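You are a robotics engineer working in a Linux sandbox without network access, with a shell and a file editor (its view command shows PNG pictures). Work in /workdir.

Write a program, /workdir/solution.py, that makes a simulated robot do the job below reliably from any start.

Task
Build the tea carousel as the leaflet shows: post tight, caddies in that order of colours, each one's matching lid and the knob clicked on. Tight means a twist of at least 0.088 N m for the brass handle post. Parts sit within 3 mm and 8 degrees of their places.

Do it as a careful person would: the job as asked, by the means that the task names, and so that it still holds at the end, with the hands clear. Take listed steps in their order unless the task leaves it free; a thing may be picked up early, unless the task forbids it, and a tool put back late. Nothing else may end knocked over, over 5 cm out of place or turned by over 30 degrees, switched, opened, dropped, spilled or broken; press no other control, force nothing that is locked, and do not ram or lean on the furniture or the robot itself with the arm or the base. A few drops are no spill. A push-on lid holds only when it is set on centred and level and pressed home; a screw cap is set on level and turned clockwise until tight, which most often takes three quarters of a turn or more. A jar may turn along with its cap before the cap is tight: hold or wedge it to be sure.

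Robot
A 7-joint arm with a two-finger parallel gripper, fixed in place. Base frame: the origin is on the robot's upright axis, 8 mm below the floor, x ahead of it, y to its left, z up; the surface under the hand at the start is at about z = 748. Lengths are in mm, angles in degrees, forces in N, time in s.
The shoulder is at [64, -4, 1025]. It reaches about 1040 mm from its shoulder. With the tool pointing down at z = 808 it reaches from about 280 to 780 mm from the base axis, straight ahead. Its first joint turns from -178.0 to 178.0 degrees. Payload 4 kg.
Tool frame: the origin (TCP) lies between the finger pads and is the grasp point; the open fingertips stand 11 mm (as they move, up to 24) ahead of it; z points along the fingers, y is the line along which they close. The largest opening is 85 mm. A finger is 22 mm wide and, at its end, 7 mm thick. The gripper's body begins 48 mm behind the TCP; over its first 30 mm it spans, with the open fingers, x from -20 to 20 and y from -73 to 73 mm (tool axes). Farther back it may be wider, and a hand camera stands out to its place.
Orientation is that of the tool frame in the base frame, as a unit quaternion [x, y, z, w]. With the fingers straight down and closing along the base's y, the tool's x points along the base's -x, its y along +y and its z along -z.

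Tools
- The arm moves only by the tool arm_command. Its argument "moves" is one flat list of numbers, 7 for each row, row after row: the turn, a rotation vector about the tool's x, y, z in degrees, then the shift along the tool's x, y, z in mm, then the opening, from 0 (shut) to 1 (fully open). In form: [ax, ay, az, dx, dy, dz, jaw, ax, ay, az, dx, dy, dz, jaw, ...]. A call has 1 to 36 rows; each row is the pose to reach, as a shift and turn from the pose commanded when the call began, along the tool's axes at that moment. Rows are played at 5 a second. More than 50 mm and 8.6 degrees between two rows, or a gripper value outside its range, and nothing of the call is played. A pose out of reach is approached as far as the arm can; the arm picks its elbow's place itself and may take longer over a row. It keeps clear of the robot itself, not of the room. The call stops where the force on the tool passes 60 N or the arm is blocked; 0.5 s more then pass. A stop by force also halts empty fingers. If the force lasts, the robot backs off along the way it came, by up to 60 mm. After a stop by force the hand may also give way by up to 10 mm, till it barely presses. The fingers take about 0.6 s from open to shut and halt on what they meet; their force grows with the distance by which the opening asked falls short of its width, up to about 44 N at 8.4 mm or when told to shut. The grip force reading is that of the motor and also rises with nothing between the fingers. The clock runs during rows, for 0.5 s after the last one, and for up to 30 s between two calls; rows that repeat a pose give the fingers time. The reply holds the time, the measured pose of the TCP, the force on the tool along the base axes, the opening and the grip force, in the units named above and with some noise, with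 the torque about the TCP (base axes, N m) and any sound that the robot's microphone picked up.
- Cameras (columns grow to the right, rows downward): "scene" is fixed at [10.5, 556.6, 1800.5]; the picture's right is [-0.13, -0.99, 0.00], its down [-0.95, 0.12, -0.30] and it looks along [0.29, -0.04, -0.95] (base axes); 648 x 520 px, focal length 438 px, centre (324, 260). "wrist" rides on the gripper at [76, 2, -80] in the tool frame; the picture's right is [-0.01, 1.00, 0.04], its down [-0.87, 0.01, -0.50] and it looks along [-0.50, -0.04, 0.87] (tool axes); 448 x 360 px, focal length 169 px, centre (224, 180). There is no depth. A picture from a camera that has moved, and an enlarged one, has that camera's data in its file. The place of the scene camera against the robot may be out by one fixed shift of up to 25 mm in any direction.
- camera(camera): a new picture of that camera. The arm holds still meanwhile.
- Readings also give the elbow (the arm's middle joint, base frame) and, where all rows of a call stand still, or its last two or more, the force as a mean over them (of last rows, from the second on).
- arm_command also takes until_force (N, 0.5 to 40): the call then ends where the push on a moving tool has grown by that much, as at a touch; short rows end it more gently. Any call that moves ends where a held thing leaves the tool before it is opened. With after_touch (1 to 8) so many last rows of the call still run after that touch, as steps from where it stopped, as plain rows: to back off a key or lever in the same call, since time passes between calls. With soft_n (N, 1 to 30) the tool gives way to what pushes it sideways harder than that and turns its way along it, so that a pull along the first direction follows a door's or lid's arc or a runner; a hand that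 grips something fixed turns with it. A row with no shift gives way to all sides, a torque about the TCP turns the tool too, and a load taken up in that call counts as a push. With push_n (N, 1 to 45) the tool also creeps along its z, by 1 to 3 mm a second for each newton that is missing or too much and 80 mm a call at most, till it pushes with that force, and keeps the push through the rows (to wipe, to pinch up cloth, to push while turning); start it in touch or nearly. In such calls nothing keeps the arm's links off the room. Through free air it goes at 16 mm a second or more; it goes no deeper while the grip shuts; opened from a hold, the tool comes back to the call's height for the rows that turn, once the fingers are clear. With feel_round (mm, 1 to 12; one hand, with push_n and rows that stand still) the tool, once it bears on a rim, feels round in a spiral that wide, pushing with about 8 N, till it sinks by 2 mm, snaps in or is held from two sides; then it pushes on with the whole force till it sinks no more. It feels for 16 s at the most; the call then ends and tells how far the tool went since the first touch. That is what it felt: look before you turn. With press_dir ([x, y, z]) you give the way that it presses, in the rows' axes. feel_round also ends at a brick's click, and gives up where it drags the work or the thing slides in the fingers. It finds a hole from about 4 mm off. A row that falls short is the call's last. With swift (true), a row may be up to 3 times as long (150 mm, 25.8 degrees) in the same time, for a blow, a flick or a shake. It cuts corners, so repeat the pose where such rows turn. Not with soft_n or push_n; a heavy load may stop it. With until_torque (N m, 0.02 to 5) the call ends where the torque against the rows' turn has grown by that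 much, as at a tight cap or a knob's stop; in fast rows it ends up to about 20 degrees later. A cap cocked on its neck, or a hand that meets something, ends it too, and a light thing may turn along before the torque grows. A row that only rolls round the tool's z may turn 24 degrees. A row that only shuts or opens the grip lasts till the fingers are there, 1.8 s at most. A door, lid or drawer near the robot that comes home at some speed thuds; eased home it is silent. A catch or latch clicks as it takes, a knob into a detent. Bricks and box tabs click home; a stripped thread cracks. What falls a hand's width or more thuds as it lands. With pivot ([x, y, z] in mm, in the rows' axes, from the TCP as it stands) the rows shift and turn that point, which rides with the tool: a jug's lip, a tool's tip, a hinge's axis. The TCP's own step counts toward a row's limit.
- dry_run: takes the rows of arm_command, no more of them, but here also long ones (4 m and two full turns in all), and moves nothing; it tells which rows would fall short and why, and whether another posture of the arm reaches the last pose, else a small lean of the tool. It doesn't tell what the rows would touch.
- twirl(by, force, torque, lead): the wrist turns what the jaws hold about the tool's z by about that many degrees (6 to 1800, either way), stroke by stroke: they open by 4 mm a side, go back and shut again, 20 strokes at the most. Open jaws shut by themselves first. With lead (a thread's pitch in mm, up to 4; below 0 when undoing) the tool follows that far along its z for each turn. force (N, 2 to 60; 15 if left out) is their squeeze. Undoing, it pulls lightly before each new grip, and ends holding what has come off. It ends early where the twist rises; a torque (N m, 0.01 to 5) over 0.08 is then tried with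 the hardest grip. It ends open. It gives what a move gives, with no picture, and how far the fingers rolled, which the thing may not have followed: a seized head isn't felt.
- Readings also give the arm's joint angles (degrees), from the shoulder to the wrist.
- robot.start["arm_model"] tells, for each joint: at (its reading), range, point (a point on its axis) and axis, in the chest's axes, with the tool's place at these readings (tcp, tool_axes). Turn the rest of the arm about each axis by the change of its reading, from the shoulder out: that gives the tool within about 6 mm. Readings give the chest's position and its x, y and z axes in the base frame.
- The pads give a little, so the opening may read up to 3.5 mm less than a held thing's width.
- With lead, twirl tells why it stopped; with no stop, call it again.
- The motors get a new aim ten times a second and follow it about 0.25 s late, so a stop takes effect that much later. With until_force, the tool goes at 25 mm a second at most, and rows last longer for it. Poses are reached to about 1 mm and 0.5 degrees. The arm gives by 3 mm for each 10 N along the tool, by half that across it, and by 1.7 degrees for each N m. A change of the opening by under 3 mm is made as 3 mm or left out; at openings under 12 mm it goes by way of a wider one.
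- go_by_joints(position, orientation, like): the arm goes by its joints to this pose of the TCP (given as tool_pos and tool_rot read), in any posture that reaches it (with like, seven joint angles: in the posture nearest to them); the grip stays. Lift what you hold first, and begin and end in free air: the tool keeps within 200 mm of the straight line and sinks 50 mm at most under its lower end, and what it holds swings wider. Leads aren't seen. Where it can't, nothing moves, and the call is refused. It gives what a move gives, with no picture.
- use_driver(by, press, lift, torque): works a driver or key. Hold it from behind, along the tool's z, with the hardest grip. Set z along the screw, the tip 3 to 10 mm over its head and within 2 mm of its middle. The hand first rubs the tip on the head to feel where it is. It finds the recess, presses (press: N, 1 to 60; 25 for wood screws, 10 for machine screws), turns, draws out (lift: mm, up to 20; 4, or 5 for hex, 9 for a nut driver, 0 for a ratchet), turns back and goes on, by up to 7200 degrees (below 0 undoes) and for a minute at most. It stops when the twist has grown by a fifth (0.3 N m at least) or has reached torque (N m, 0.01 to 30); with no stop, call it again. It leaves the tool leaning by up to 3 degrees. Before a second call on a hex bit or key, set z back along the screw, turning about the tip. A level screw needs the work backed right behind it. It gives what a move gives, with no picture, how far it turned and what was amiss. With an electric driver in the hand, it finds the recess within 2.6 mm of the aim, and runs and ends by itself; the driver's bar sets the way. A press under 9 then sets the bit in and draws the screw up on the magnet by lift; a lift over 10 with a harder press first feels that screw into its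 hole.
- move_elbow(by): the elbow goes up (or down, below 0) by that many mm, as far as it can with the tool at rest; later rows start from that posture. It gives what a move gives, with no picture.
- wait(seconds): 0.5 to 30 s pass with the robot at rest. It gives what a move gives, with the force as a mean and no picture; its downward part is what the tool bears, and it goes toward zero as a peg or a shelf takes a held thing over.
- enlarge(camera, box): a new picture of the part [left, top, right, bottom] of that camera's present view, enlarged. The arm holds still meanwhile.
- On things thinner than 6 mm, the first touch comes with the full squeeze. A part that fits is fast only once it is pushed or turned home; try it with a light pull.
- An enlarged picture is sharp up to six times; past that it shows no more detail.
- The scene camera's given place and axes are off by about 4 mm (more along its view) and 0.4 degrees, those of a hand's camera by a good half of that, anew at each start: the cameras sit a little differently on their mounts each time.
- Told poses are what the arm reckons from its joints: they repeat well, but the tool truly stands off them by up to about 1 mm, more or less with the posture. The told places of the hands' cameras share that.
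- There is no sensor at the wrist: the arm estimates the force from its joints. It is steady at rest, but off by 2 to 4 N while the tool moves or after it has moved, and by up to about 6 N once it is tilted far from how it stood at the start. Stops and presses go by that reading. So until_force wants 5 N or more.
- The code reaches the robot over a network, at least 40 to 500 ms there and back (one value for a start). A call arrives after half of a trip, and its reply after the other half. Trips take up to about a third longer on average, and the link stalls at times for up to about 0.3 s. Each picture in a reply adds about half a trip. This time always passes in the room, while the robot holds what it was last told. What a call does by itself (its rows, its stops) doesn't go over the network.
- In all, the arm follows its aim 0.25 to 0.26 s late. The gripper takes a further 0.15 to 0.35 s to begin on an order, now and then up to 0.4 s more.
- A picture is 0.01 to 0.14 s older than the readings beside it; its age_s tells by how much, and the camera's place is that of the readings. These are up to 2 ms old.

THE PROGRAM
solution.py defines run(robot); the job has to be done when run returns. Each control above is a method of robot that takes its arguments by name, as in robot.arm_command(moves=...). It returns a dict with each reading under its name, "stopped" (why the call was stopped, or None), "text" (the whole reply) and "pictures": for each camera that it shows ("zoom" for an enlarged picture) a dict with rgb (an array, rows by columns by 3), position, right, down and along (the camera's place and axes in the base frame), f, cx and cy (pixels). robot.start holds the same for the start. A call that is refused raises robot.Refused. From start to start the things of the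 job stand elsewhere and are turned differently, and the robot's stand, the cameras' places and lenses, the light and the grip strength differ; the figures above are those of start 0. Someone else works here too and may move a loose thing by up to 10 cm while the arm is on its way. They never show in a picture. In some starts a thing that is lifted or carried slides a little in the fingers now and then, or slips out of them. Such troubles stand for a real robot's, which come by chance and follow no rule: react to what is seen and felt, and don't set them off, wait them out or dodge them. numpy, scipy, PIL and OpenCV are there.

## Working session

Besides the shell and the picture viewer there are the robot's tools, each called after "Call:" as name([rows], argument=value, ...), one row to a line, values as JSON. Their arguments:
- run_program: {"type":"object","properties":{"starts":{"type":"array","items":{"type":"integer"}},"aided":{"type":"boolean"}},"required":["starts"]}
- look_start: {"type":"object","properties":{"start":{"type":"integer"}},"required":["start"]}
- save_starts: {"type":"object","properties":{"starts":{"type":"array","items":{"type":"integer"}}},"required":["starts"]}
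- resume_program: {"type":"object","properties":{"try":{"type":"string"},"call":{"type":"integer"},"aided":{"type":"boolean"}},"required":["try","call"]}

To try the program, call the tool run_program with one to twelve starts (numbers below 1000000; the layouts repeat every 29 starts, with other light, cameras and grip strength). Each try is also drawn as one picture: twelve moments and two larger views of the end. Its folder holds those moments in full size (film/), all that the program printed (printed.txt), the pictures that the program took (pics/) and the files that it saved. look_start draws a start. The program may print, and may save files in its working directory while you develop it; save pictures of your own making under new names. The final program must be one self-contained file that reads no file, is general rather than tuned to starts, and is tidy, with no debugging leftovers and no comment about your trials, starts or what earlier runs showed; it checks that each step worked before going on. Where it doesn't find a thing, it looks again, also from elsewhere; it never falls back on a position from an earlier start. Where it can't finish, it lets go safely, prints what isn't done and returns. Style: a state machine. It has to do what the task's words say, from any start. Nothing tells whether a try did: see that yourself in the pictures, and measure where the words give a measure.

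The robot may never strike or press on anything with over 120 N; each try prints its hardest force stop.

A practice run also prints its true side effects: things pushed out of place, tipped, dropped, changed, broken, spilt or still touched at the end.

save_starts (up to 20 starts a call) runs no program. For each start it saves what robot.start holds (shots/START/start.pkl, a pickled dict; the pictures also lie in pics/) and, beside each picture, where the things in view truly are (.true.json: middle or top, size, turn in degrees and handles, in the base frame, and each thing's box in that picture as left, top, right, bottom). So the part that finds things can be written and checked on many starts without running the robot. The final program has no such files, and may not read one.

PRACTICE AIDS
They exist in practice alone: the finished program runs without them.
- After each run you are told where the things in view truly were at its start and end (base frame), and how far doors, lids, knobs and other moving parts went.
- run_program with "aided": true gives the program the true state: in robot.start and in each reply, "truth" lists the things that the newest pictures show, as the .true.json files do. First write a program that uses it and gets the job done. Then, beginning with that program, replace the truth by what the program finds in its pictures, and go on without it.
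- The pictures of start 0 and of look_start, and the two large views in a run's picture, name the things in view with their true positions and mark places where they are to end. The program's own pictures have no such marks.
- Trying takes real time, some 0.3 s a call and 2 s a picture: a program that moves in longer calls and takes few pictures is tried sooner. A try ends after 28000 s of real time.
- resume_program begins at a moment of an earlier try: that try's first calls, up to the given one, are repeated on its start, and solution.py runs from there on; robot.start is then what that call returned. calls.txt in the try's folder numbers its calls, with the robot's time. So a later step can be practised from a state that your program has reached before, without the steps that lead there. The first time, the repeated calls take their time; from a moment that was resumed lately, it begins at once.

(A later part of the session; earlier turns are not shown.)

```bash
cd /workdir && cat src/f_leaflet.py src/g_bench.py src/h_plan.py
```

```text
# ---------------------------------------------------------------- the leaflet and other things on the bench

INKS = {"red": (0.64, 0.18, 0.18), "yellow": (0.85, 0.68, 0.17), "green": (0.20, 0.46, 0.27),
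        "blue": (0.18, 0.31, 0.58), "white": (0.86, 0.85, 0.81), "black": (0.17, 0.17, 0.18),
        "wood": (0.29, 0.19, 0.15)}
DOT_CIRCLE = 23.5


@dataclass
class Leaflet:
    """The sheet on its stand. Its frame: x along the lower edge to the reader's right, y up the sheet."""
    pose: Pose
    width: float
    name = "leaflet"

    @property
    def height(self):
        return 0.72 * self.width

    def hull(self):
        return self.pose.outward([(x, y, 0) for x in (0, self.width) for y in (0, self.height)])

    def distance(self, points):
        own = self.pose.inward(points)
        outside = np.maximum([0, -20, -150] - own, own - [self.width, self.height, 0])
        return np.linalg.norm(np.maximum(outside, 0), axis=-1) + np.minimum(outside.max(-1), 0)

    @classmethod
    def find(cls, view, middle, bearing):
        """Looks beyond middle, a place on the bench top, for the sheet's lower edge, and then for its slope."""
        def is_paper(points):
            colours = view.colours(points)
            return (colours.min(-1) > 0.6) & (colours.min(-1) > 0.82 * colours.max(-1))

        places = grid(middle, 560, 1.5)
        paper = cv2.morphologyEx(np.uint8(is_paper(places) & view.covers(places)), cv2.MORPH_CLOSE, np.ones((5, 5)))
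        rims = [c[:, 0] for c in cv2.findContours(paper, cv2.RETR_EXTERNAL, cv2.CHAIN_APPROX_NONE)[0]
                if cv2.contourArea(c) > 12000]
        if not rims:
            return None
        rim = places[tuple(np.vstack(rims).T[::-1])]
        rim = rim[view.covers(rim, 12)] - middle
        lines = []
        for away in compass(bearing + np.arange(-75, 75, 0.5)):
            facing = rim[~is_paper(middle + rim - 5 * away) & (np.linalg.norm(rim, axis=1) < 400)]
            votes = np.convolve(np.histogram(facing @ away, np.arange(70, 380))[0], np.ones(3), "same")
            lines.append((votes.max(), 70.5 + votes.argmax(), away))
        votes, offset, away = max(lines, key=lambda line: line[0])
        right = np.cross(away, UP)
        along = np.arange(-500.0, 500.0)
        strip = middle + away * (offset + 4) + along[:, None] * right
        runs, _ = ndimage.label(ndimage.binary_closing(ndimage.binary_opening(is_paper(strip), np.ones(9)), np.ones(70)))
        if votes < 80 or not runs.any():
            return None
        start, end = along[runs == np.bincount(runs)[1:].argmax() + 1][[0, -1]]

        def sloped(angle):
            rising = turn(right * angle) @ away
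            axes = np.column_stack([right, rising, np.cross(right, rising)])
            return cls(Pose(middle + away * offset + right * start, axes), end - start)

        def side_contrast(sheet):
            sides = [(4, 1), (-4, -1), (sheet.width - 4, 1), (sheet.width + 4, -1)]
            return sum(sign * is_paper(sheet.pose.outward([(x, y, 0) for y in range(10, 220, 3)])).sum()
                       for x, sign in sides)

        slopes = np.arange(40.0, 90.0)
        contrast = ndimage.gaussian_filter1d([float(side_contrast(sloped(angle))) for angle in slopes], 2.0)
        return sloped(slopes[contrast.argmax()])

    def read(self, view):
        """The six colours of the view from above, clockwise from the first one to be set; None where unclear."""
        x, y = np.meshgrid(np.arange(0.0, self.width), np.arange(0.0, self.height))
        points = self.pose.outward(np.dstack([x, y, np.zeros_like(x)]))
        colours, covered = view.colours(points), view.covers(points)
        if covered.sum() < 5000:
            return None
        colours /= np.percentile(colours[covered], 70, axis=0)
        inks = np.dstack([likeness(colours, [ink]) * covered for ink in INKS.values()]) ** 0.5
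        inks = cv2.blur(inks * (inks == inks.max(2, keepdims=True)), (9, 9))
        offsets = np.round(DOT_CIRCLE * compass(120.0 - 60.0 * np.arange(6))[:, :2]).astype(int)
        dots = np.array([np.roll(inks[..., :6], -offset, (1, 0)) for offset in offsets])
        merit = dots.max(0).sum(2) + dots.max(3).sum(0) + 3 * inks[..., 6]
        row, column = np.unravel_index(merit.argmax(), merit.shape)
        matches = dots[:, row, column]
        places, paints = linear_sum_assignment(-matches)
        if np.sort(matches[places, paints])[1] < 0.3:
            return None
        return [list(INKS)[paint] for paint in paints]


class Clutter:
    """Whatever else stands out from the wood in a view: taken as blocks, the larger the taller."""
    name = "clutter"
    STEP = 2.0

    def __init__(self, view, middle, explained):
        places = grid(middle, 620, self.STEP)
        self.corner = places[0, 0]
        hue, saturation, value = cv2.split(cv2.cvtColor(np.float32(view.colours(places)), cv2.COLOR_RGB2HSV))
        pale, dyed = (saturation < 0.14) & (value > 0.5), (saturation > 0.35) & (hue > 90) & (hue < 330) & (value > 0.2)
        known = ndimage.binary_dilation(silhouettes(view, explained, places), iterations=3)
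        mask = ndimage.binary_opening((pale | dyed) & view.covers(places) & ~known, np.ones((2, 2)))
        blobs, _ = ndimage.label(ndimage.binary_fill_holes(ndimage.binary_closing(mask, iterations=2)))
        areas = np.bincount(blobs.ravel()) * self.STEP ** 2
        areas[0] = 0
        self.layers = [(ndimage.distance_transform_edt(areas[blobs] < least).astype(np.float32) * self.STEP, top)
                       for least, top in ((150, 25.0), (3000, 55.0)) if areas.max() >= least]

    def distance(self, points):
        own = points - self.corner
        gaps = [np.hypot(sample(plan, own[..., :2] / self.STEP), np.maximum(own[..., 2] - top, 0))
                for plan, top in self.layers]
        return reduce(np.minimum, gaps, np.full(own.shape[:-1], 500.0))


# ---------------------------------------------------------------- what is known of the bench

TOLD_LEVEL = 748.0
BOARD_THICKNESS = 9.0


@lru_cache(maxsize=None)
def hand_points(opening):
    """Points spread over the hand's outside, in the tool frame."""
    clouds = []
    for low, high in hand_boxes(opening):
        step = np.clip(np.max(high - low) / 8, 4.5, 12.0)
        points = np.array(list(product(*[np.linspace(a, b, int((b - a) / step) + 2) for a, b in zip(low, high)])))
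        points = points[np.any(np.isclose(points, low) | np.isclose(points, high), 1)]
        if high[2] - low[2] > 150:  # the wrist is round
            points[:, :2] *= np.minimum(1, high[0] / (np.hypot(*points[:, :2].T) + 1e-6))[:, None]
        clouds.append(points)
    return np.vstack(clouds)


class Bench:
    """Where things are, as last seen, and how much room they leave."""

    NEAR = 30.0

    def __init__(self):
        self.level = TOLD_LEVEL  # of the board on which the foot stands; measured before anything is touched
        self.parts = {}
        self.leaflet = None
        self.clutter = None
        self.board = np.zeros((0, 3))  # places known to lie on the board

    def add(self, part):
        self.parts[part.name] = part

    def others(self, *names):
        return [part for name, part in self.parts.items() if name not in names]

    def around(self, part):
        """The parts that may hide some of this one."""
        return [other for other in self.others(part.name)
                if length(flat(other.middle - part.middle)) < other.extent + part.extent + 70]

    def note_board(self, part):
        if part.tilt < 4 and abs(part.pose.p[2] - self.level) < 0.4 * BOARD_THICKNESS:
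            reach = {"foot": 0.9, "turntable": 0.6}.get(part.kind, 0.0) * part.radius
            self.board = np.vstack([self.board, part.pose.p + compass(np.arange(8) * 45.0) * reach])

    def gaps(self, points, but=()):
        """The least distance of these points from each thing that is near them."""
        gaps = [self.leaflet.distance(points).min() - 2.0] if self.leaflet else []
        for part in self.others(*but):
            offsets = points - part.middle
            near = points[np.einsum("ij,ij->i", offsets, offsets) < (part.extent + self.NEAR) ** 2]
            if len(near):
                gaps.append(part.distance(near).min())
        return np.array([gap for gap in gaps if gap < self.NEAR] + [self.NEAR])

    def crowding(self, tool, opening, but=()):
        """0 where the hand has much room to come down to this pose, infinite where it would touch something."""
        points = tool.outward(hand_points(round(opening)))
        low = points[points[:, 2] < self.level + 190]
        gaps = self.gaps(np.vstack([points, low[::2] + UP * 12, low[1::2] + UP * 30]), but)
        if gaps.min() < 1.0:
            return np.inf
        if self.clutter and len(low):
            gaps = np.append(gaps, np.clip(self.clutter.distance(low).min(), 2.5, self.NEAR))
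        return float(np.sum(6 / gaps - 6 / self.NEAR))

    def free_spots(self, part, shoulder, site):
        """Places on the board where the part can wait, clear of the carousel's site; the best come first."""
        places = grid(flat(site) + UP * self.level, 400, 8).reshape(-1, 3)
        board = cv2.convexHull(np.float32(self.board[:, :2]))
        places = places[[cv2.pointPolygonTest(board, (x, y), True) > 6 for x, y, _ in places]]
        things = [thing for thing in (*self.others(part.name), self.leaflet, self.clutter) if thing]
        room = np.linalg.norm((places - site)[:, :2], axis=1) - SHAPES["turntable"].radius * part.size - 4
        room = reduce(np.minimum, [thing.distance(places + UP * 4) for thing in things], room) - part.extent
        merit = np.minimum(room, 40) - 0.3 * np.maximum(np.linalg.norm((places - shoulder)[:, :2], axis=1) - 660, 0)
        spots = []
        for index in np.argsort(-merit):
            if room[index] > -6 and len(spots) < 6 and all(length(places[index] - spot) > 35 for spot in spots):
                spots.append(places[index])
        return spots


@dataclass
class Joint:
    """How a part sits on the one below it: at this height of that one, after sliding on for this length."""
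    base: str
    height: float
    entry: float
    proud: float = 0.0  # how much higher it rests until it is screwed or pressed home


JOINTS = {"bearing": Joint("foot", 18.0, 68.0), "turntable": Joint("foot", 27.0, 59.0),
          "post": Joint("turntable", 45.5, 13.5, 2.2), "knob": Joint("post", 70.0, 10.0, 1.5),
          "caddy": Joint("turntable", 8.0, 14.0), "lid": Joint("caddy", 50.0, 10.0, 1.5)}


def kind_of(name):
    return name.split()[-1]


class Carousel:
    """The leaflet's steps, and the places of the parts that are mounted or next to be."""

    def __init__(self, bench, colours):
        self.bench, self.colours = bench, colours
        self.steps = ["bearing", "turntable", "post", "knob",
                      *(f"{colour} {kind}" for kind in ("caddy", "lid") for colour in colours)]
        self.mounted = ["foot"]

    @property
    def anchor(self):
        """The part by which the whole is followed in pictures."""
        return self.bench.parts["turntable" if "turntable" in self.mounted else "foot"]

    def base(self, name):
        kind = kind_of(name)
        return self.bench.parts[name.replace("lid", "caddy") if kind == "lid" else JOINTS[kind].base]

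    def seat(self, name, base=None):
        """The named part in its place."""
        base, (colour, _, kind) = base or self.base(name), name.rpartition(" ")
        place = Pose(UP * JOINTS[kind].height * base.size, np.eye(3))
        if kind == "caddy":
            place = place.shifted([RING_CIRCLE * base.size, 0, 0]).turned(-UP * 60 * self.colours.index(colour), 0)
        return Part(kind, base.pose @ place, base.size, colour)

    def follow(self, anchor):
        """Moves all that is mounted along with the anchor."""
        anchor = anchor.at(Pose(anchor.pose.p, turn(swing(anchor.axis, UP)) @ anchor.pose.R))
        self.bench.add(anchor)
        if anchor.kind == "turntable":
            self.bench.add(Part("foot", anchor.pose.raised(-JOINTS["turntable"].height * anchor.size), anchor.size))
        for name in self.mounted[1:]:
            if name != "turntable":
                self.bench.add(self.seat(name))

    def spin(self, angle):
        self.follow(self.anchor.at(self.anchor.pose.turned(UP * angle, self.anchor.pose.p)))

    def riders(self):
        return [self.bench.parts[name] for name in self.mounted if kind_of(name) in ("caddy", "lid")]


# ---------------------------------------------------------------- planning

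@dataclass(frozen=True)
class Hold:
    """Where the pads take a part: at this height and diameter, so far behind their tips, on this stretch of it."""
    height: float
    diameter: float
    depth: float
    stretch: tuple


HOLDS = {"foot": [Hold(55, 10.6, 17, (20, 72))],
         "bearing": [Hold(4, 52, 4, (0, 8))],
         "turntable": [Hold(32, 30, 11, (8, 44)), Hold(35, 30, 8, (8, 44))],
         "post": [Hold(52, 20, 17, (20, 70)), Hold(48, 20, 8, (20, 70)), Hold(36, 20, 8, (20, 70))],
         "knob": [Hold(20, 34, 10, (16, 25))],
         "caddy": [Hold(40, 44, 10, (0, 50)), Hold(45, 44, 6, (0, 50)), Hold(30, 44, 12, (0, 50))],
         "lid": [Hold(7, 46, 6, (0, 13.5))]}
RELEASE_PLAY = 6.0
MOST_LEAN = 56.0


@dataclass
class Grip:
    """A pose of the tool on a part, with the width between the pads and the opening to come with."""
    tool: Pose
    width: float
    family: tuple = ()  # grips of one family differ only by a turn about the part's axis
    opening: float = FULL_OPENING

    @property
    def way_out(self):
        """Straight up, as far as the pads allow."""
        closing = self.tool.R[:, 1]
        return unit(UP - closing * closing[2])

    def tips(self):
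        y, z = self.width / 2 + 7, fingertip(self.width)
        return self.tool.outward([(11 * a, y * b, z) for a in (-1, 1) for b in (-1, 1)])


def lean_of(tool):
    return angle_between(tool.R[:, 2], -UP)


def lying_axes(part):
    """How a lying part is easiest to stand up: nearly across x, the way from the robot."""
    return [turn(compass(way + 90.0) * (95 if part.kind == "post" else 90)) @ UP for way in (115, -115)]


def grips(part):
    """The ways to hold the part, each with a cost for how little of it the pads get."""
    first, second = across(part.axis)
    frame = Pose(part.pose.p, np.column_stack([first, second, part.axis]))
    standing = abs(part.axis[2]) > 0.7
    upward = part.axis * np.sign(part.axis[2]) if standing else first
    underside = np.min(part.hull() @ upward)
    for hold, pitch, roll in product(HOLDS[part.kind], np.arange(-180, 180, 7.5), range(0, 360, 15)):
        R = frame.R @ turn(UP * roll) @ turn([0, pitch, 0]) @ np.diag([1.0, -1.0, -1.0])
        if -R[2, 2] < np.cos(np.radians(MOST_LEAN)) or abs(R[2, 1]) > 0.42:
            continue
        width, site = hold.diameter * part.size, part.on_axis(hold.height)
        toward_low_corner = np.clip(20 * R[:, 0] @ upward, -5, 5) * (standing and part.height < 20)
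        grip = Grip(Pose(site + R @ [toward_low_corner, 0, hold.depth - fingertip(width)], R), width)
        floor = underside if standing else site @ upward - width / 2 + 1.0
        sunk = max(0.0, floor + 1.3 - np.min(grip.tips() @ upward))
        grip.tool = grip.tool.shifted(grip.way_out * sunk / (grip.way_out @ upward))
        grip.family = hold, pitch, round(sunk)
        heights = np.arange(*hold.stretch, 0.25)[:, None] * part.size
        x, _, z = grip.tool.inward(part.pose.p + heights * part.axis).T
        contact = np.sum((np.abs(x) < 10) & (z < fingertip(width)) & (z > fingertip(width) - 36)) * 0.25 * part.size
        if contact > 2.4:
            yield 10 / contact + 3 * abs(R[2, 1]) + 3 * abs(R[:, 0] @ upward) * standing, grip


class Planner:
    """Chooses poses of the tool that the arm reaches with ease and that leave the hand room."""

    def __init__(self, arm, eye, bench):
        self.arm, self.eye, self.bench = arm, eye, bench

    def effort(self, tool, rise=50.0):
        return max(self.arm.strain(tool), self.arm.strain(tool.raised(rise))) + (lean_of(tool) / 40) ** 2

    def landing(self, part, grip, goals, most_lean=MOST_LEAN):
        """The cost, and the goal and pose of the tool, at which the part in this grip is best let go."""
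        def tip_height(goal, tool):
            return replace(grip, tool=tool).tips()[:, 2].min() - goal.lowest

        in_part = part.pose.inverse() @ grip.tool
        in_part = in_part.turned(-UP * azimuth(in_part.R[:, 1]), 0)
        options = []
        for (rank, goal), roll in product(enumerate(goals), range(0, 360, 15)):
            tool = goal.pose @ in_part.turned(UP * roll, 0)
            if lean_of(tool) < most_lean and abs(tool.R[2, 1]) < 0.2 and tip_height(goal, tool) > -2.5:
                options.append((self.effort(tool) + 0.1 * rank, (goal, tool)))
        return cheapest(options, lambda way: self.bench.crowding(way[1].raised(max(0, 6 - tip_height(*way))),
                                                                 grip.width + RELEASE_PLAY, [part.name]))

    def transfer(self, part, goals, most_lean=MOST_LEAN, failed=()):
        """The cost and the grip with which the part best gets to one of these goals; failed grips are shunned."""
        floor = min(part.lowest, self.bench.level)
        landings = {}

        def doubt(grip):
            return sum(3 * abs(grip.tool.R[:, 1] @ other.tool.R[:, 1]) ** 6 * (length(grip.tool.p - other.tool.p) < 25)
                       for other in failed)

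        def surcharge(grip):
            if grip.family not in landings:
                landings[grip.family] = self.landing(part, grip, goals, most_lean)[0]
            if landings[grip.family] == np.inf:
                return np.inf
            crowding, grip.opening = min((self.bench.crowding(grip.tool, grip.width + play), grip.width + play)
                                         for play in (13.0, 7.0))
            return crowding + landings[grip.family]

        return cheapest([(cost + self.effort(grip.tool) + doubt(grip), grip) for cost, grip in grips(part)
                         if grip.tips()[:, 2].min() > floor + 0.5], surcharge)

    def fingertip_on(self, point, name):
        """A pose that sets the shut fingertips on this point of the named part."""
        bearing, options = self.arm.bearing(point), []
        for heading, lean in product(range(-135, 136, 15), (0, 6, 12)):
            R = attitude(bearing + heading, np.cross(compass(bearing), UP) * lean)
            tips = Grip(Pose(np.zeros(3), R), 0.0).tips()
            tool = Pose(point - tips[tips[:, 2] < tips[:, 2].min() + 0.2].mean(0), R)
            rolled = length(turn_vector(self.arm.pose.R.T @ R))
            options.append((self.effort(tool, 20.0) + lean / 8 + rolled / 300, tool))
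        return cheapest(options, lambda tool: self.bench.crowding(tool, 0.0, [name]))[1]

    def stroke(self, carousel, angle):
        """Poses in which the shut fingers, set between two rings, take the turntable along by this angle."""
        table, options = carousel.anchor, []
        centre, way = table.pose.p, np.sign(angle)
        for (index, colour), heading in product(enumerate(carousel.colours), range(0, 360, 30)):
            radius, height = (69, 45) if f"{colour} caddy" in carousel.mounted else (72, 14)
            notch = azimuth(table.pose.R[:, 0]) - 60 * index - 30 * way
            start = Pose(table.on_axis(height) + compass(notch) * (radius * table.size + 11) + UP * fingertip(0),
                         attitude(notch + heading))
            arc = [start.turned(UP * part, centre) for part in np.linspace(0, angle + 4 * way, int(abs(angle) / 9) + 2)]
            options.append((max(self.effort(pose, 70.0) for pose in arc) + 0.3 * (heading % 180 > 0), arc))
        return cheapest(options, lambda arc: self.bench.crowding(arc[0], 0.0)
                        + max(self.bench.crowding(pose, 0.0, carousel.mounted) for pose in arc))[1]

    def viewpoint(self, part, shunned=()):
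        """A pose from which the wrist camera has a slanting view of the part, unlike the shunned directions."""
        bearing, hull, around = self.arm.bearing(part.middle), part.hull()[::5], self.bench.around(part)
        options = []
        for heading, lean, further in product(range(-135, 136, 15), (0, 12, 24, 36), (0, 60)):
            R = attitude(bearing + heading, np.cross(compass(bearing), UP) * lean)
            sight = R @ self.eye.told.R[:, 2]
            tool = Pose(part.middle - R @ self.eye.told.p - sight * (165 + 1.3 * part.extent + further), R)
            tool = tool.shifted(sight * max(0.0, self.bench.level + 105 - tool.p[2]) / sight[2])
            rolled = abs(heading - wrap(heading_and_lean(self.arm.pose.R)[0] - self.arm.bearing(self.arm.pose.p)))
            options.append((self.effort(tool, 20.0) + ((angle_between(sight, -UP) - 33) / 15) ** 2 + rolled / 250
                            + further / 100 + sum(2.0 * (angle_between(sight, way) < 35) for way in shunned), tool))

        def surcharge(tool):
            hidden = 1 - self.eye.foresee(tool, FULL_OPENING).shows(hull, around).mean()
            return 4 * self.bench.crowding(tool, FULL_OPENING) + 4 * hidden

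        return cheapest(options, surcharge)[1]

    def route(self, goal, points, least_height):
        """Poses that lead to goal straight up, across and down, so that these points of the tool frame stay clear."""
        arm, start = self.arm, self.arm.pose
        for z in np.arange(min(start.p[2], goal.p[2]), max(self.bench.level + 340, goal.p[2] + 1), 14.0):
            a, b = (arm.within_reach(pose.at_height(max(z, pose.p[2]))) for pose in (start, goal))
            stations = [a, b]
            if any(arm.strain(pose) == np.inf and arm.joints(pose)[3] > 20 for pose in arm.between(a, b)):
                halfway = arm.between(a, b)[len(arm.between(a, b)) // 2]
                stations.insert(1, arm.within_reach(Pose(halfway.p, attitude(heading_and_lean(halfway.R)[0]))))
            path = [a] + [pose for leg in zip(stations, stations[1:]) for pose in arm.between(*leg, 22.0, 12.0)]
            clouds = (pose.outward(points) for pose in path)
            if all(cloud[:, 2].min() > self.bench.level + least_height and self.bench.gaps(cloud).min() > 14
                   for cloud in clouds):
                return [*stations, goal]
        raise Setback("there is no clear way for the hand")
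```

```bash
cd /workdir && cat src/i_hand.py src/j_look.py
```

```text
# ---------------------------------------------------------------- what the hand does

TOUCH = 7.0
ARM_GIVE = 0.3  # mm for each N along the tool
HARDEST_PRESS = 47.0
TIGHT = 0.088


class Hand:
    """Grips, carries, sets, presses and twists, and keeps track of what it holds."""

    def __init__(self, arm, planner, bench):
        self.arm, self.planner, self.bench = arm, planner, bench
        self.load = None  # the held part, posed in the tool frame
        self.load_width = 0.0

    @property
    def held(self):
        return self.load.at(self.arm.pose @ self.load.pose)

    @held.setter
    def held(self, part):
        self.load = part.at(self.arm.pose.inverse() @ part.pose)

    @property
    def grip(self):
        return Grip(self.arm.pose, self.load_width)

    @property
    def has_hold(self):
        return self.load is not None and self.arm.width > 4.0

    def travel(self, goal, opening=None):
        """Goes to goal over all that is in the way: high when empty, as low as is safe with a load."""
        points = np.vstack([hand_points(round(width)) for width in {self.arm.width, opening or self.arm.width}])
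        if self.load:
            points = np.vstack([points, self.load.hull()])
        self.arm.go(*self.planner.route(goal, points, 20.0 if self.load else 80.0), opening=opening)

    def feel_down(self, goal, speed=2.5):
        """Moves to goal or to the first touch; gives how far above goal it ended."""
        self.arm.move(goal, shift=speed, until_force=TOUCH)
        if self.load and not self.has_hold:
            raise Setback(f"the {self.load.name} slipped out of the fingers")
        return self.arm.pose.p[2] - goal.p[2]

    def close_on(self, grip, name):
        """Comes down round a part and shuts the fingers on it."""
        if self.feel_down(grip.tool, 4.8) > 0.8 and self.feel_down(grip.tool) > 0.8:
            raise Setback(f"the fingers met something beside the {name}")
        self.arm.move(grip.tool)
        self.arm.set_jaw(0)
        if abs(self.arm.width - grip.width) > 4.0:
            raise Setback(f"the fingers did not get hold of the {name}")

    def take(self, part, grip):
        self.close_on(grip, part.name)
        self.held, self.load_width = part, self.arm.width
        del self.bench.parts[part.name]
        self.arm.go(self.arm.pose.raised(25), shift=10)

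    def tool_for(self, place, like):
        """The pose of the tool, turned much like that one, which has the held part in this place."""
        R = turn(swing(like.R @ self.load.axis, place.axis)) @ like.R
        return Pose(place.pose.p - R @ self.load.pose.p, R)

    def slide_on(self, seat, joint):
        """Lowers the held part into its seat, and feels for the opening where it meets a rim."""
        arm, home = self.arm, self.tool_for(seat, self.arm.pose)
        entry, rest = joint.entry * seat.size, joint.proud * seat.size
        arm.go(home.raised(entry + 4))
        for _ in range(4):
            if self.feel_down(home.raised(rest - 4), 2.5 if entry < 20 else 4.0) < 7.0:
                return
            arm.stay(6, push_n=9, feel_round=3, press_dir=[float(v) for v in -arm.pose.R[2]])
            home = home.shifted(flat(arm.pose.p - home.p))
            arm.move(arm.pose.raised(9 * ARM_GIVE))
        raise Setback(f"the {seat.name} does not go on")

    def set_down(self, goal, tool):
        """Puts the held part down on the board."""
        self.travel(tool.raised(25))
        if self.feel_down(tool.raised(-BOARD_THICKNESS - 4)) > BOARD_THICKNESS + 12:
            raise Setback(f"something is in the way of the {goal.name}")
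        self.let_go()

    def let_go(self):
        """Opens a little and draws the fingers off the part."""
        part, self.load = self.held, None
        self.bench.add(part)
        self.draw_off(part.hull()[:, 2].max())

    def draw_off(self, top):
        self.arm.set_jaw(self.arm.width + RELEASE_PLAY)
        grip = Grip(self.arm.pose, self.arm.width)
        rise = max(top + 12 - grip.tips()[:, 2].min(), 12.0)
        self.arm.move(self.arm.within_reach(grip.tool.shifted(grip.way_out * rise)), shift=12)

    def press_home(self, part):
        """Presses the part's top with the shut fingers, harder and harder, till it clicks."""
        arm, tool = self.arm, self.planner.fingertip_on(part.on_axis(part.shape.height), part.name)
        if tool is None:
            raise Setback(f"the {part.name} is out of reach")
        self.travel(tool.raised(20), opening=0.0)
        arm.set_jaw(0)
        idle = arm.force[2]
        self.feel_down(tool.raised(-5))
        while not arm.clicked and arm.force[2] - idle < HARDEST_PRESS and arm.pose.p[2] > tool.p[2] - 10:
            if arm.move(arm.pose.raised(-5 * ARM_GIVE)):
                break
        arm.move(arm.pose.raised(max(arm.force[2] - idle, 0) * ARM_GIVE + 4), shift=4)
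        arm.go(tool.raised(20))

    def screw_stroke(self, post):
        """Takes the post from above and turns it clockwise as far as the wrist goes."""
        self.grip_post(post, 135)
        self.arm.roll_by(min(self.arm.roll + 160, 290), advance=0.6)
        self.arm.set_jaw(self.arm.width + 10)

    def tighten(self, post):
        """Twists the post while pressing the foot onto the board; gives the twist that was held against it."""
        arm = self.arm

        def mean_twist():
            readings = []
            for _ in range(4):
                arm.roll_by(7.0)
                readings.append(arm.twist)
            return np.mean(readings)

        self.grip_post(post, 15)
        arm.stay(6, push_n=16)
        held = mean_twist()
        arm.move(arm.pose.raised(max(arm.force[2], 0) * ARM_GIVE))
        arm.set_jaw(arm.width + 10)
        return float(held - mean_twist())

    def grip_post(self, post, heading):
        hold = HOLDS["post"][0]
        width = hold.diameter * post.size
        tool = Pose(post.on_axis(hold.height) + UP * (fingertip(width) - hold.depth),
                    attitude(self.arm.bearing(post.pose.p) + heading))
        if length(tool.p - self.arm.pose.p) > 5:
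            self.travel(self.arm.within_reach(tool.raised(65)), opening=width + 14)
            self.arm.go(tool.raised(50))
        else:
            self.arm.roll_by(np.clip(self.arm.joints(self.arm.pose)[6] - heading, self.arm.roll - 165, 300))
        self.close_on(Grip(Pose(tool.p, attitude(heading_and_lean(self.arm.pose.R)[0])), width), "post")

    def sweep(self, arc):
        """Sets the shut fingers down at the first of these poses, follows them, and rises again."""
        self.travel(arc[0].raised(70), opening=0.0)
        self.arm.set_jaw(0)
        if self.feel_down(arc[0], 4.8) > 2:
            raise Setback("the fingers met something between the rings")
        self.arm.move(*arc[1:], shift=6, spin=4, until_force=12)
        self.arm.move(self.arm.pose.raised(70), shift=20)


# ---------------------------------------------------------------- looking round

SURE, CREDIBLE = 0.5, 0.3  # qualities of a close fit
TILTS = {"foot": [0], "turntable": [0], "bearing": [0, 16], "post": [95, 84, 105, 0], "knob": [0, 18, 90, 180],
         "caddy": [0, 18, 90, 55, 180], "lid": [0, 17, 180, 90]}
SIZES = np.arange(0.82, 1.21, 0.02)


def evidence(part):
    """The length of the edges that a picture bears out, less what chance would give."""
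    return (part.quality - 0.25) * part.outline_seen


def try_fit(part, view, others, shift, lean, spin=0.0):
    """Like fit, but a part that is out of sight comes back with no quality."""
    try:
        return fit(part, [view], shift, lean, spin, others)
    except Setback:
        return replace(part, quality=0.0, outline_seen=1e4)


def marble_white(foot, view):
    return np.percentile(sample(view.rgb, view.project(foot.skin(view))), 65, axis=0)


class Lookout:
    """Finds things roughly in the scene camera's picture and closely with the wrist camera."""

    # For measuring the kit: heading, lean sideways, distance, and how far off the picture's middle the foot is seen.
    ROUND = ((90, 0, 360, 0.45), (90, 30, 240, 0.15), (0, 15, 420, 0), (0, 0, 190, 0), (-90, 0, 360, -0.45),
             (-90, 30, 240, -0.15))

    def __init__(self, hand, eye):
        self.hand, self.eye, self.arm, self.bench, self.planner = hand, eye, hand.arm, hand.bench, hand.planner
        self.scene = View.of(self.arm.robot.start["pictures"]["scene"])
        self.scene_error, self.scene_white = np.zeros(3), None
        self.middle = self.scene.ground(self.scene.centre, self.bench.level)
        self.size = 1.0

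    def overview(self):
        """Swings the arm aside, takes a fine picture with the scene camera, and swings back."""
        arm, robot, ahead = self.arm, self.arm.robot, self.arm.bearing(self.middle)

        def folded(bearing):
            return Pose(flat(arm.shoulder) + compass(bearing) * 285 + UP * (self.bench.level + 345),
                        attitude(bearing + 90))

        aside = max((ahead - 90, ahead + 90), key=lambda bearing: length(folded(bearing).p - self.scene.pose.p))
        way = np.linspace(ahead + wrap(arm.bearing(arm.pose.p) - ahead), aside, 4)
        arm.move(arm.within_reach(arm.pose.at_height(max(arm.pose.p[2], self.bench.level + 240))),
                 *map(folded, way[1:]))
        whole = robot.camera(camera="scene")["pictures"]["scene"]
        rows, columns = np.array(whole["rgb"].shape[:2]) / 3
        boxes = [[float(v) for v in (i * columns, j * rows, (i + 1) * columns, (j + 1) * rows)]
                 for j in range(3) for i in range(3)]
        tiles = [robot.enlarge(camera="scene", box=box)["pictures"]["zoom"] for box in boxes]
        arm.move(folded((aside + ahead) / 2))
        self.scene = View.of(stitch(whole, tiles, 3), self.scene_white)
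        self.scene.pose = self.scene.pose.shifted(self.scene_error)

    def look_at(self, part, margin, shunned=()):
        tool = self.planner.viewpoint(part, shunned)
        if tool is None:
            return None
        self.hand.travel(tool, FULL_OPENING)
        return self.eye.picture(part.hull(), margin)

    def searches(self, thorough):
        """The scene camera's picture to search in; if thorough, then the wrist camera's, place by place."""
        leaflet, ahead = self.bench.leaflet, compass(self.arm.bearing(self.middle))
        screens = [replace(leaflet, pose=leaflet.pose.shifted(leaflet.pose.R[:, 1] * 75))] if leaflet else []
        middle = flat(self.middle) + UP * (self.bench.level - BOARD_THICKNESS / 2)
        yield Search(self.scene, middle, 560, screens)
        for along, out in product((0, 180, 360, -180, -360), (-100, 70)) if thorough else ():
            place = middle + np.cross(ahead, UP) * along + ahead * out
            view = self.look_at(Part("plate", Pose(place, np.eye(3)), 1.5), 25)
            if view:
                yield Search(view, place, 140, screens)

    def feet(self, search, level):
        """Likely poses of the foot while its size is unknown, best first."""
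        models = [Part("foot", Pose(UP * (level - search.places[0, 0, 2]), np.eye(3)), size) for size in SIZES]
        fits = [try_fit(guess, search.view, (), (2, 2, 4), 0.5)
                for guess in search.guesses(models, [MATERIALS["foot"]])[:3]]
        return sorted((foot for foot in fits if foot.quality > 0.25), key=lambda foot: -foot.quality)

    def measure_kit(self, thorough):
        """Finds the foot, and from views round it the kit's size and the errors of both cameras."""
        self.overview()
        rough = next((foot for search in self.searches(thorough) for foot in self.feet(search, self.bench.level)), None)
        if rough is None:
            raise Setback("the foot is not in sight")
        foot, shots = rough, []
        for heading, lean, distance, off in self.ROUND:
            heading += self.arm.bearing(foot.pose.p)
            R = attitude(heading, np.cross(compass(heading), UP) * lean)
            sight = self.eye.told.p + distance * unit([-0.27, off, 1])
            self.arm.move(self.arm.within_reach(Pose(foot.on_axis(30) - R @ sight, R)), opening=FULL_OPENING)
            doubt = 25 if shots else 60
            view = self.eye.picture(foot.hull(), doubt)
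            view.white = marble_white(foot, view)
            found = self.feet(Search(view, flat(foot.pose.p) + UP * self.bench.level, doubt), self.bench.level)
            if not found:
                raise Setback("the foot is not where it was seen")
            foot = found[0]
            shots.append((self.arm.pose, view, foot))
        foot, _ = self.eye.calibrate(shots)
        for tool, view, _ in shots:
            view.pose = self.eye.place(tool)
        foot, disagreement = self.eye.calibrate([(tool, view, fit(foot, [view], 0.7, 0.2)) for tool, view, _ in shots])
        seen = max((try_fit(foot.at(foot.pose.shifted([x, y, 0])), self.scene, (), (8, 8, 20), 0.3)
                    for x, y in product((-15, 0, 15), repeat=2)), key=evidence)
        seen = try_fit(seen, self.scene, (), (3, 3, 12), 0.3)
        if disagreement > 0.6 or (seen.quality < 0.25 and not thorough):
            raise Setback("the views of the foot disagree")
        self.eye.white = np.median([marble_white(foot, view) for _, view, _ in shots], 0)
        if seen.quality >= 0.25:
            self.scene_error, self.scene_white = foot.pose.p - seen.pose.p, marble_white(seen, self.scene)
            self.scene.pose, self.scene.white = self.scene.pose.shifted(self.scene_error), self.scene_white
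        self.middle, self.size, self.bench.level = foot.pose.p, foot.size, float(foot.pose.p[2])
        self.bench.add(foot)
        self.bench.note_board(foot)

    def leaflet_views(self):
        yield self.scene
        out = compass(self.arm.bearing(self.middle))
        for sideways, height in ((0, 230), (-90, 210), (90, 210)):
            tool = Pose(self.middle + np.cross(UP, out) * sideways + UP * height,
                        attitude(azimuth(out), np.cross(out, UP) * 35))
            self.hand.travel(tool, FULL_OPENING)
            yield self.eye.picture(self.bench.leaflet.hull() if self.bench.leaflet else self.middle + out * 250,
                                   20 if self.bench.leaflet else 300)

    def read_leaflet(self):
        for view in self.leaflet_views():
            self.bench.leaflet = self.bench.leaflet or Leaflet.find(view, self.middle - UP * BOARD_THICKNESS,
                                                                    self.arm.bearing(self.middle))
            colours = self.bench.leaflet and self.bench.leaflet.read(view)
            if colours:
                return colours
        raise Setback("the leaflet cannot be read")

    def match(self, guess, view, shift, lean):
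        """The part near this guess that the view bears out best, either way up, with its colour."""
        around = self.bench.around(guess)
        starts = [guess] if guess.kind in ("foot", "turntable", "bearing") else [guess, guess.flipped()]
        lean = min(lean, 1.5) if guess.radius > 50 else lean
        fits = [try_fit(try_fit(start, view, around, shift, lean, 4), view, around, 1, lean / 4, 1) for start in starts]
        part = max(fits, key=lambda found: evidence(found) - 25 * (found.tilt > 140))
        part.colour, paint = paint_match(part, view, around)
        part.quality *= min(1.0, 0.5 + 2.5 * paint) * (part.colour in paints_of(part.kind))
        return part

    def identify(self, guess, view):
        """The part of the guess's kind that the view shows at about that place, however it lies."""
        part = self.match(guess, view, (2.5, 2.5, 4), 7)
        if part.quality < SURE:
            level = max(guess.lowest, self.bench.level - BOARD_THICKNESS / 2)
            search, paints = Search(view, flat(guess.middle) + UP * level, 36), paints_of(guess.kind).values()
            guesses = [other for tilt in TILTS[guess.kind]
                       for other in search.guesses(postures(guess, [tilt]), paints, self.bench.around(guess))[:1]]
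            part = max([part, *(self.match(other, view, (2, 2, 4), 8) for other in guesses)], key=evidence)
        return part

    def inspect(self, guess):
        """The part that close pictures show at the place of this guess, or None."""
        sights = []
        while len(sights) < 2:
            view = self.look_at(guess, 32, sights)
            if view is None:
                return None
            sights.append(view.pose.R[:, 2])
            part = self.identify(guess, view)
            if part.quality < 0.7 * CREDIBLE:
                return None
            agrees = len(sights) > 1 and length(part.middle - guess.middle) < 4 and part.quality > CREDIBLE
            if agrees or (part.quality > SURE and (part.tilt < 4 or len(sights) > 1)):
                return part
            guess = replace(part, colour=guess.colour)
        return None

    def missing(self, kind):
        return {colour: paint for colour, paint in paints_of(kind).items()
                if f"{colour} {kind}".strip() not in self.bench.parts}

    def forget_moved(self, names):
        """Forgets those of these parts that the scene camera no longer shows in their places."""
        for name in names:
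            part, around = self.bench.parts[name], self.bench.around(self.bench.parts[name])
            seen = try_fit(part, self.scene, around, 2, 1, 1)
            if seen.quality < 0.25 or paint_match(seen, self.scene, around)[1] < 0.1:
                del self.bench.parts[name]
                yield part

    def register(self, guess):
        """Inspects a guess and notes the part found there, if it is a new one."""
        if any(overlap(guess, other) for other in self.bench.others()):
            return False
        part = self.inspect(replace(guess, colour=""))
        if part is None or any(overlap(part, other) for other in self.bench.others()):
            return False
        self.bench.add(part)
        self.bench.note_board(part)
        return True

    def find_missing(self, thorough):
        """Looks for the parts whose places are unknown: first as they mostly rest, then in other ways."""
        kinds = ("turntable", "caddy", "lid", "bearing", "knob", "post", "foot")
        for search in self.searches(thorough):
            for rank, kind in product(range(5), kinds):
                if self.missing(kind) and rank < len(TILTS[kind]):
                    models = postures(Part(kind, Pose(np.zeros(3), np.eye(3)), self.size), [TILTS[kind][rank]])
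                    guesses = search.guesses(models, self.missing(kind).values(), self.bench.others())
                    for guess in guesses[:len(self.missing(kind)) + 1 + thorough]:
                        if self.missing(kind) and guess.quality > (0.12 if kind == "post" else 0.33):
                            self.register(guess)
            if not any(map(self.missing, kinds)):
                break
        self.bench.clutter = Clutter(self.scene, self.middle - UP * BOARD_THICKNESS,
                                     [self.bench.leaflet, *self.bench.others()])

    def refit(self, part, view, shift, lean, spin=0.0):
        """A part whose pose is about known, fitted to this view; the guess is widened once if that goes badly."""
        held = [self.hand.held] if self.hand.load and self.hand.load.name != part.name else []
        around = self.bench.around(part) + held
        found = try_fit(part, view, around, shift, lean, spin)
        if found.quality < SURE:
            wide = try_fit(part, view, around, 3 * np.array(shift), 3 * lean, 3 * spin)
            wide = try_fit(wide, view, around, shift, lean, spin)
            found = wide if wide.quality > found.quality + 0.04 else found
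        if found.quality < CREDIBLE:
            raise Setback(f"the {part.name} is not where it was expected")
        return found

    def glance(self, part, shift, lean, spin=0.0):
        """Fits a part to a picture taken from where the hand is."""
        return self.refit(part, self.eye.picture(part.hull(), 12), shift, lean, spin)

    def follow(self, carousel):
        """Brings the carousel's place and turn up to date."""
        anchor = carousel.anchor
        view = self.look_at(anchor, 15)
        if view is None:
            raise Setback("the carousel is out of reach")
        trials = []
        for angle in (0, -20, 20) if anchor.kind == "turntable" else (0,):
            carousel.follow(anchor)
            carousel.spin(angle)
            for spread in (3.0, 0.7):
                carousel.follow(try_fit(carousel.anchor, view, self.bench.around(anchor), spread, 0.2, 2.5 * spread))
            trials.append(carousel.anchor)
            if carousel.anchor.quality > SURE:
                break
        best = max(trials, key=lambda trial: trial.quality)
        carousel.follow(best if best.quality > CREDIBLE else anchor)
        if best.quality <= CREDIBLE:
            raise Setback("the carousel is not where it was")
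        if carousel.riders():
            merits = []
            for _ in range(6):
                merits.append(sum(likeness(view.colours(rider.skin(view, self.bench.around(rider))),
                                           [PAINTS[rider.colour]]).sum() for rider in carousel.riders()))
                carousel.spin(60)
            carousel.spin(60 * np.argmax(merits) * (max(merits) > 2 * merits[0] + 40))
```

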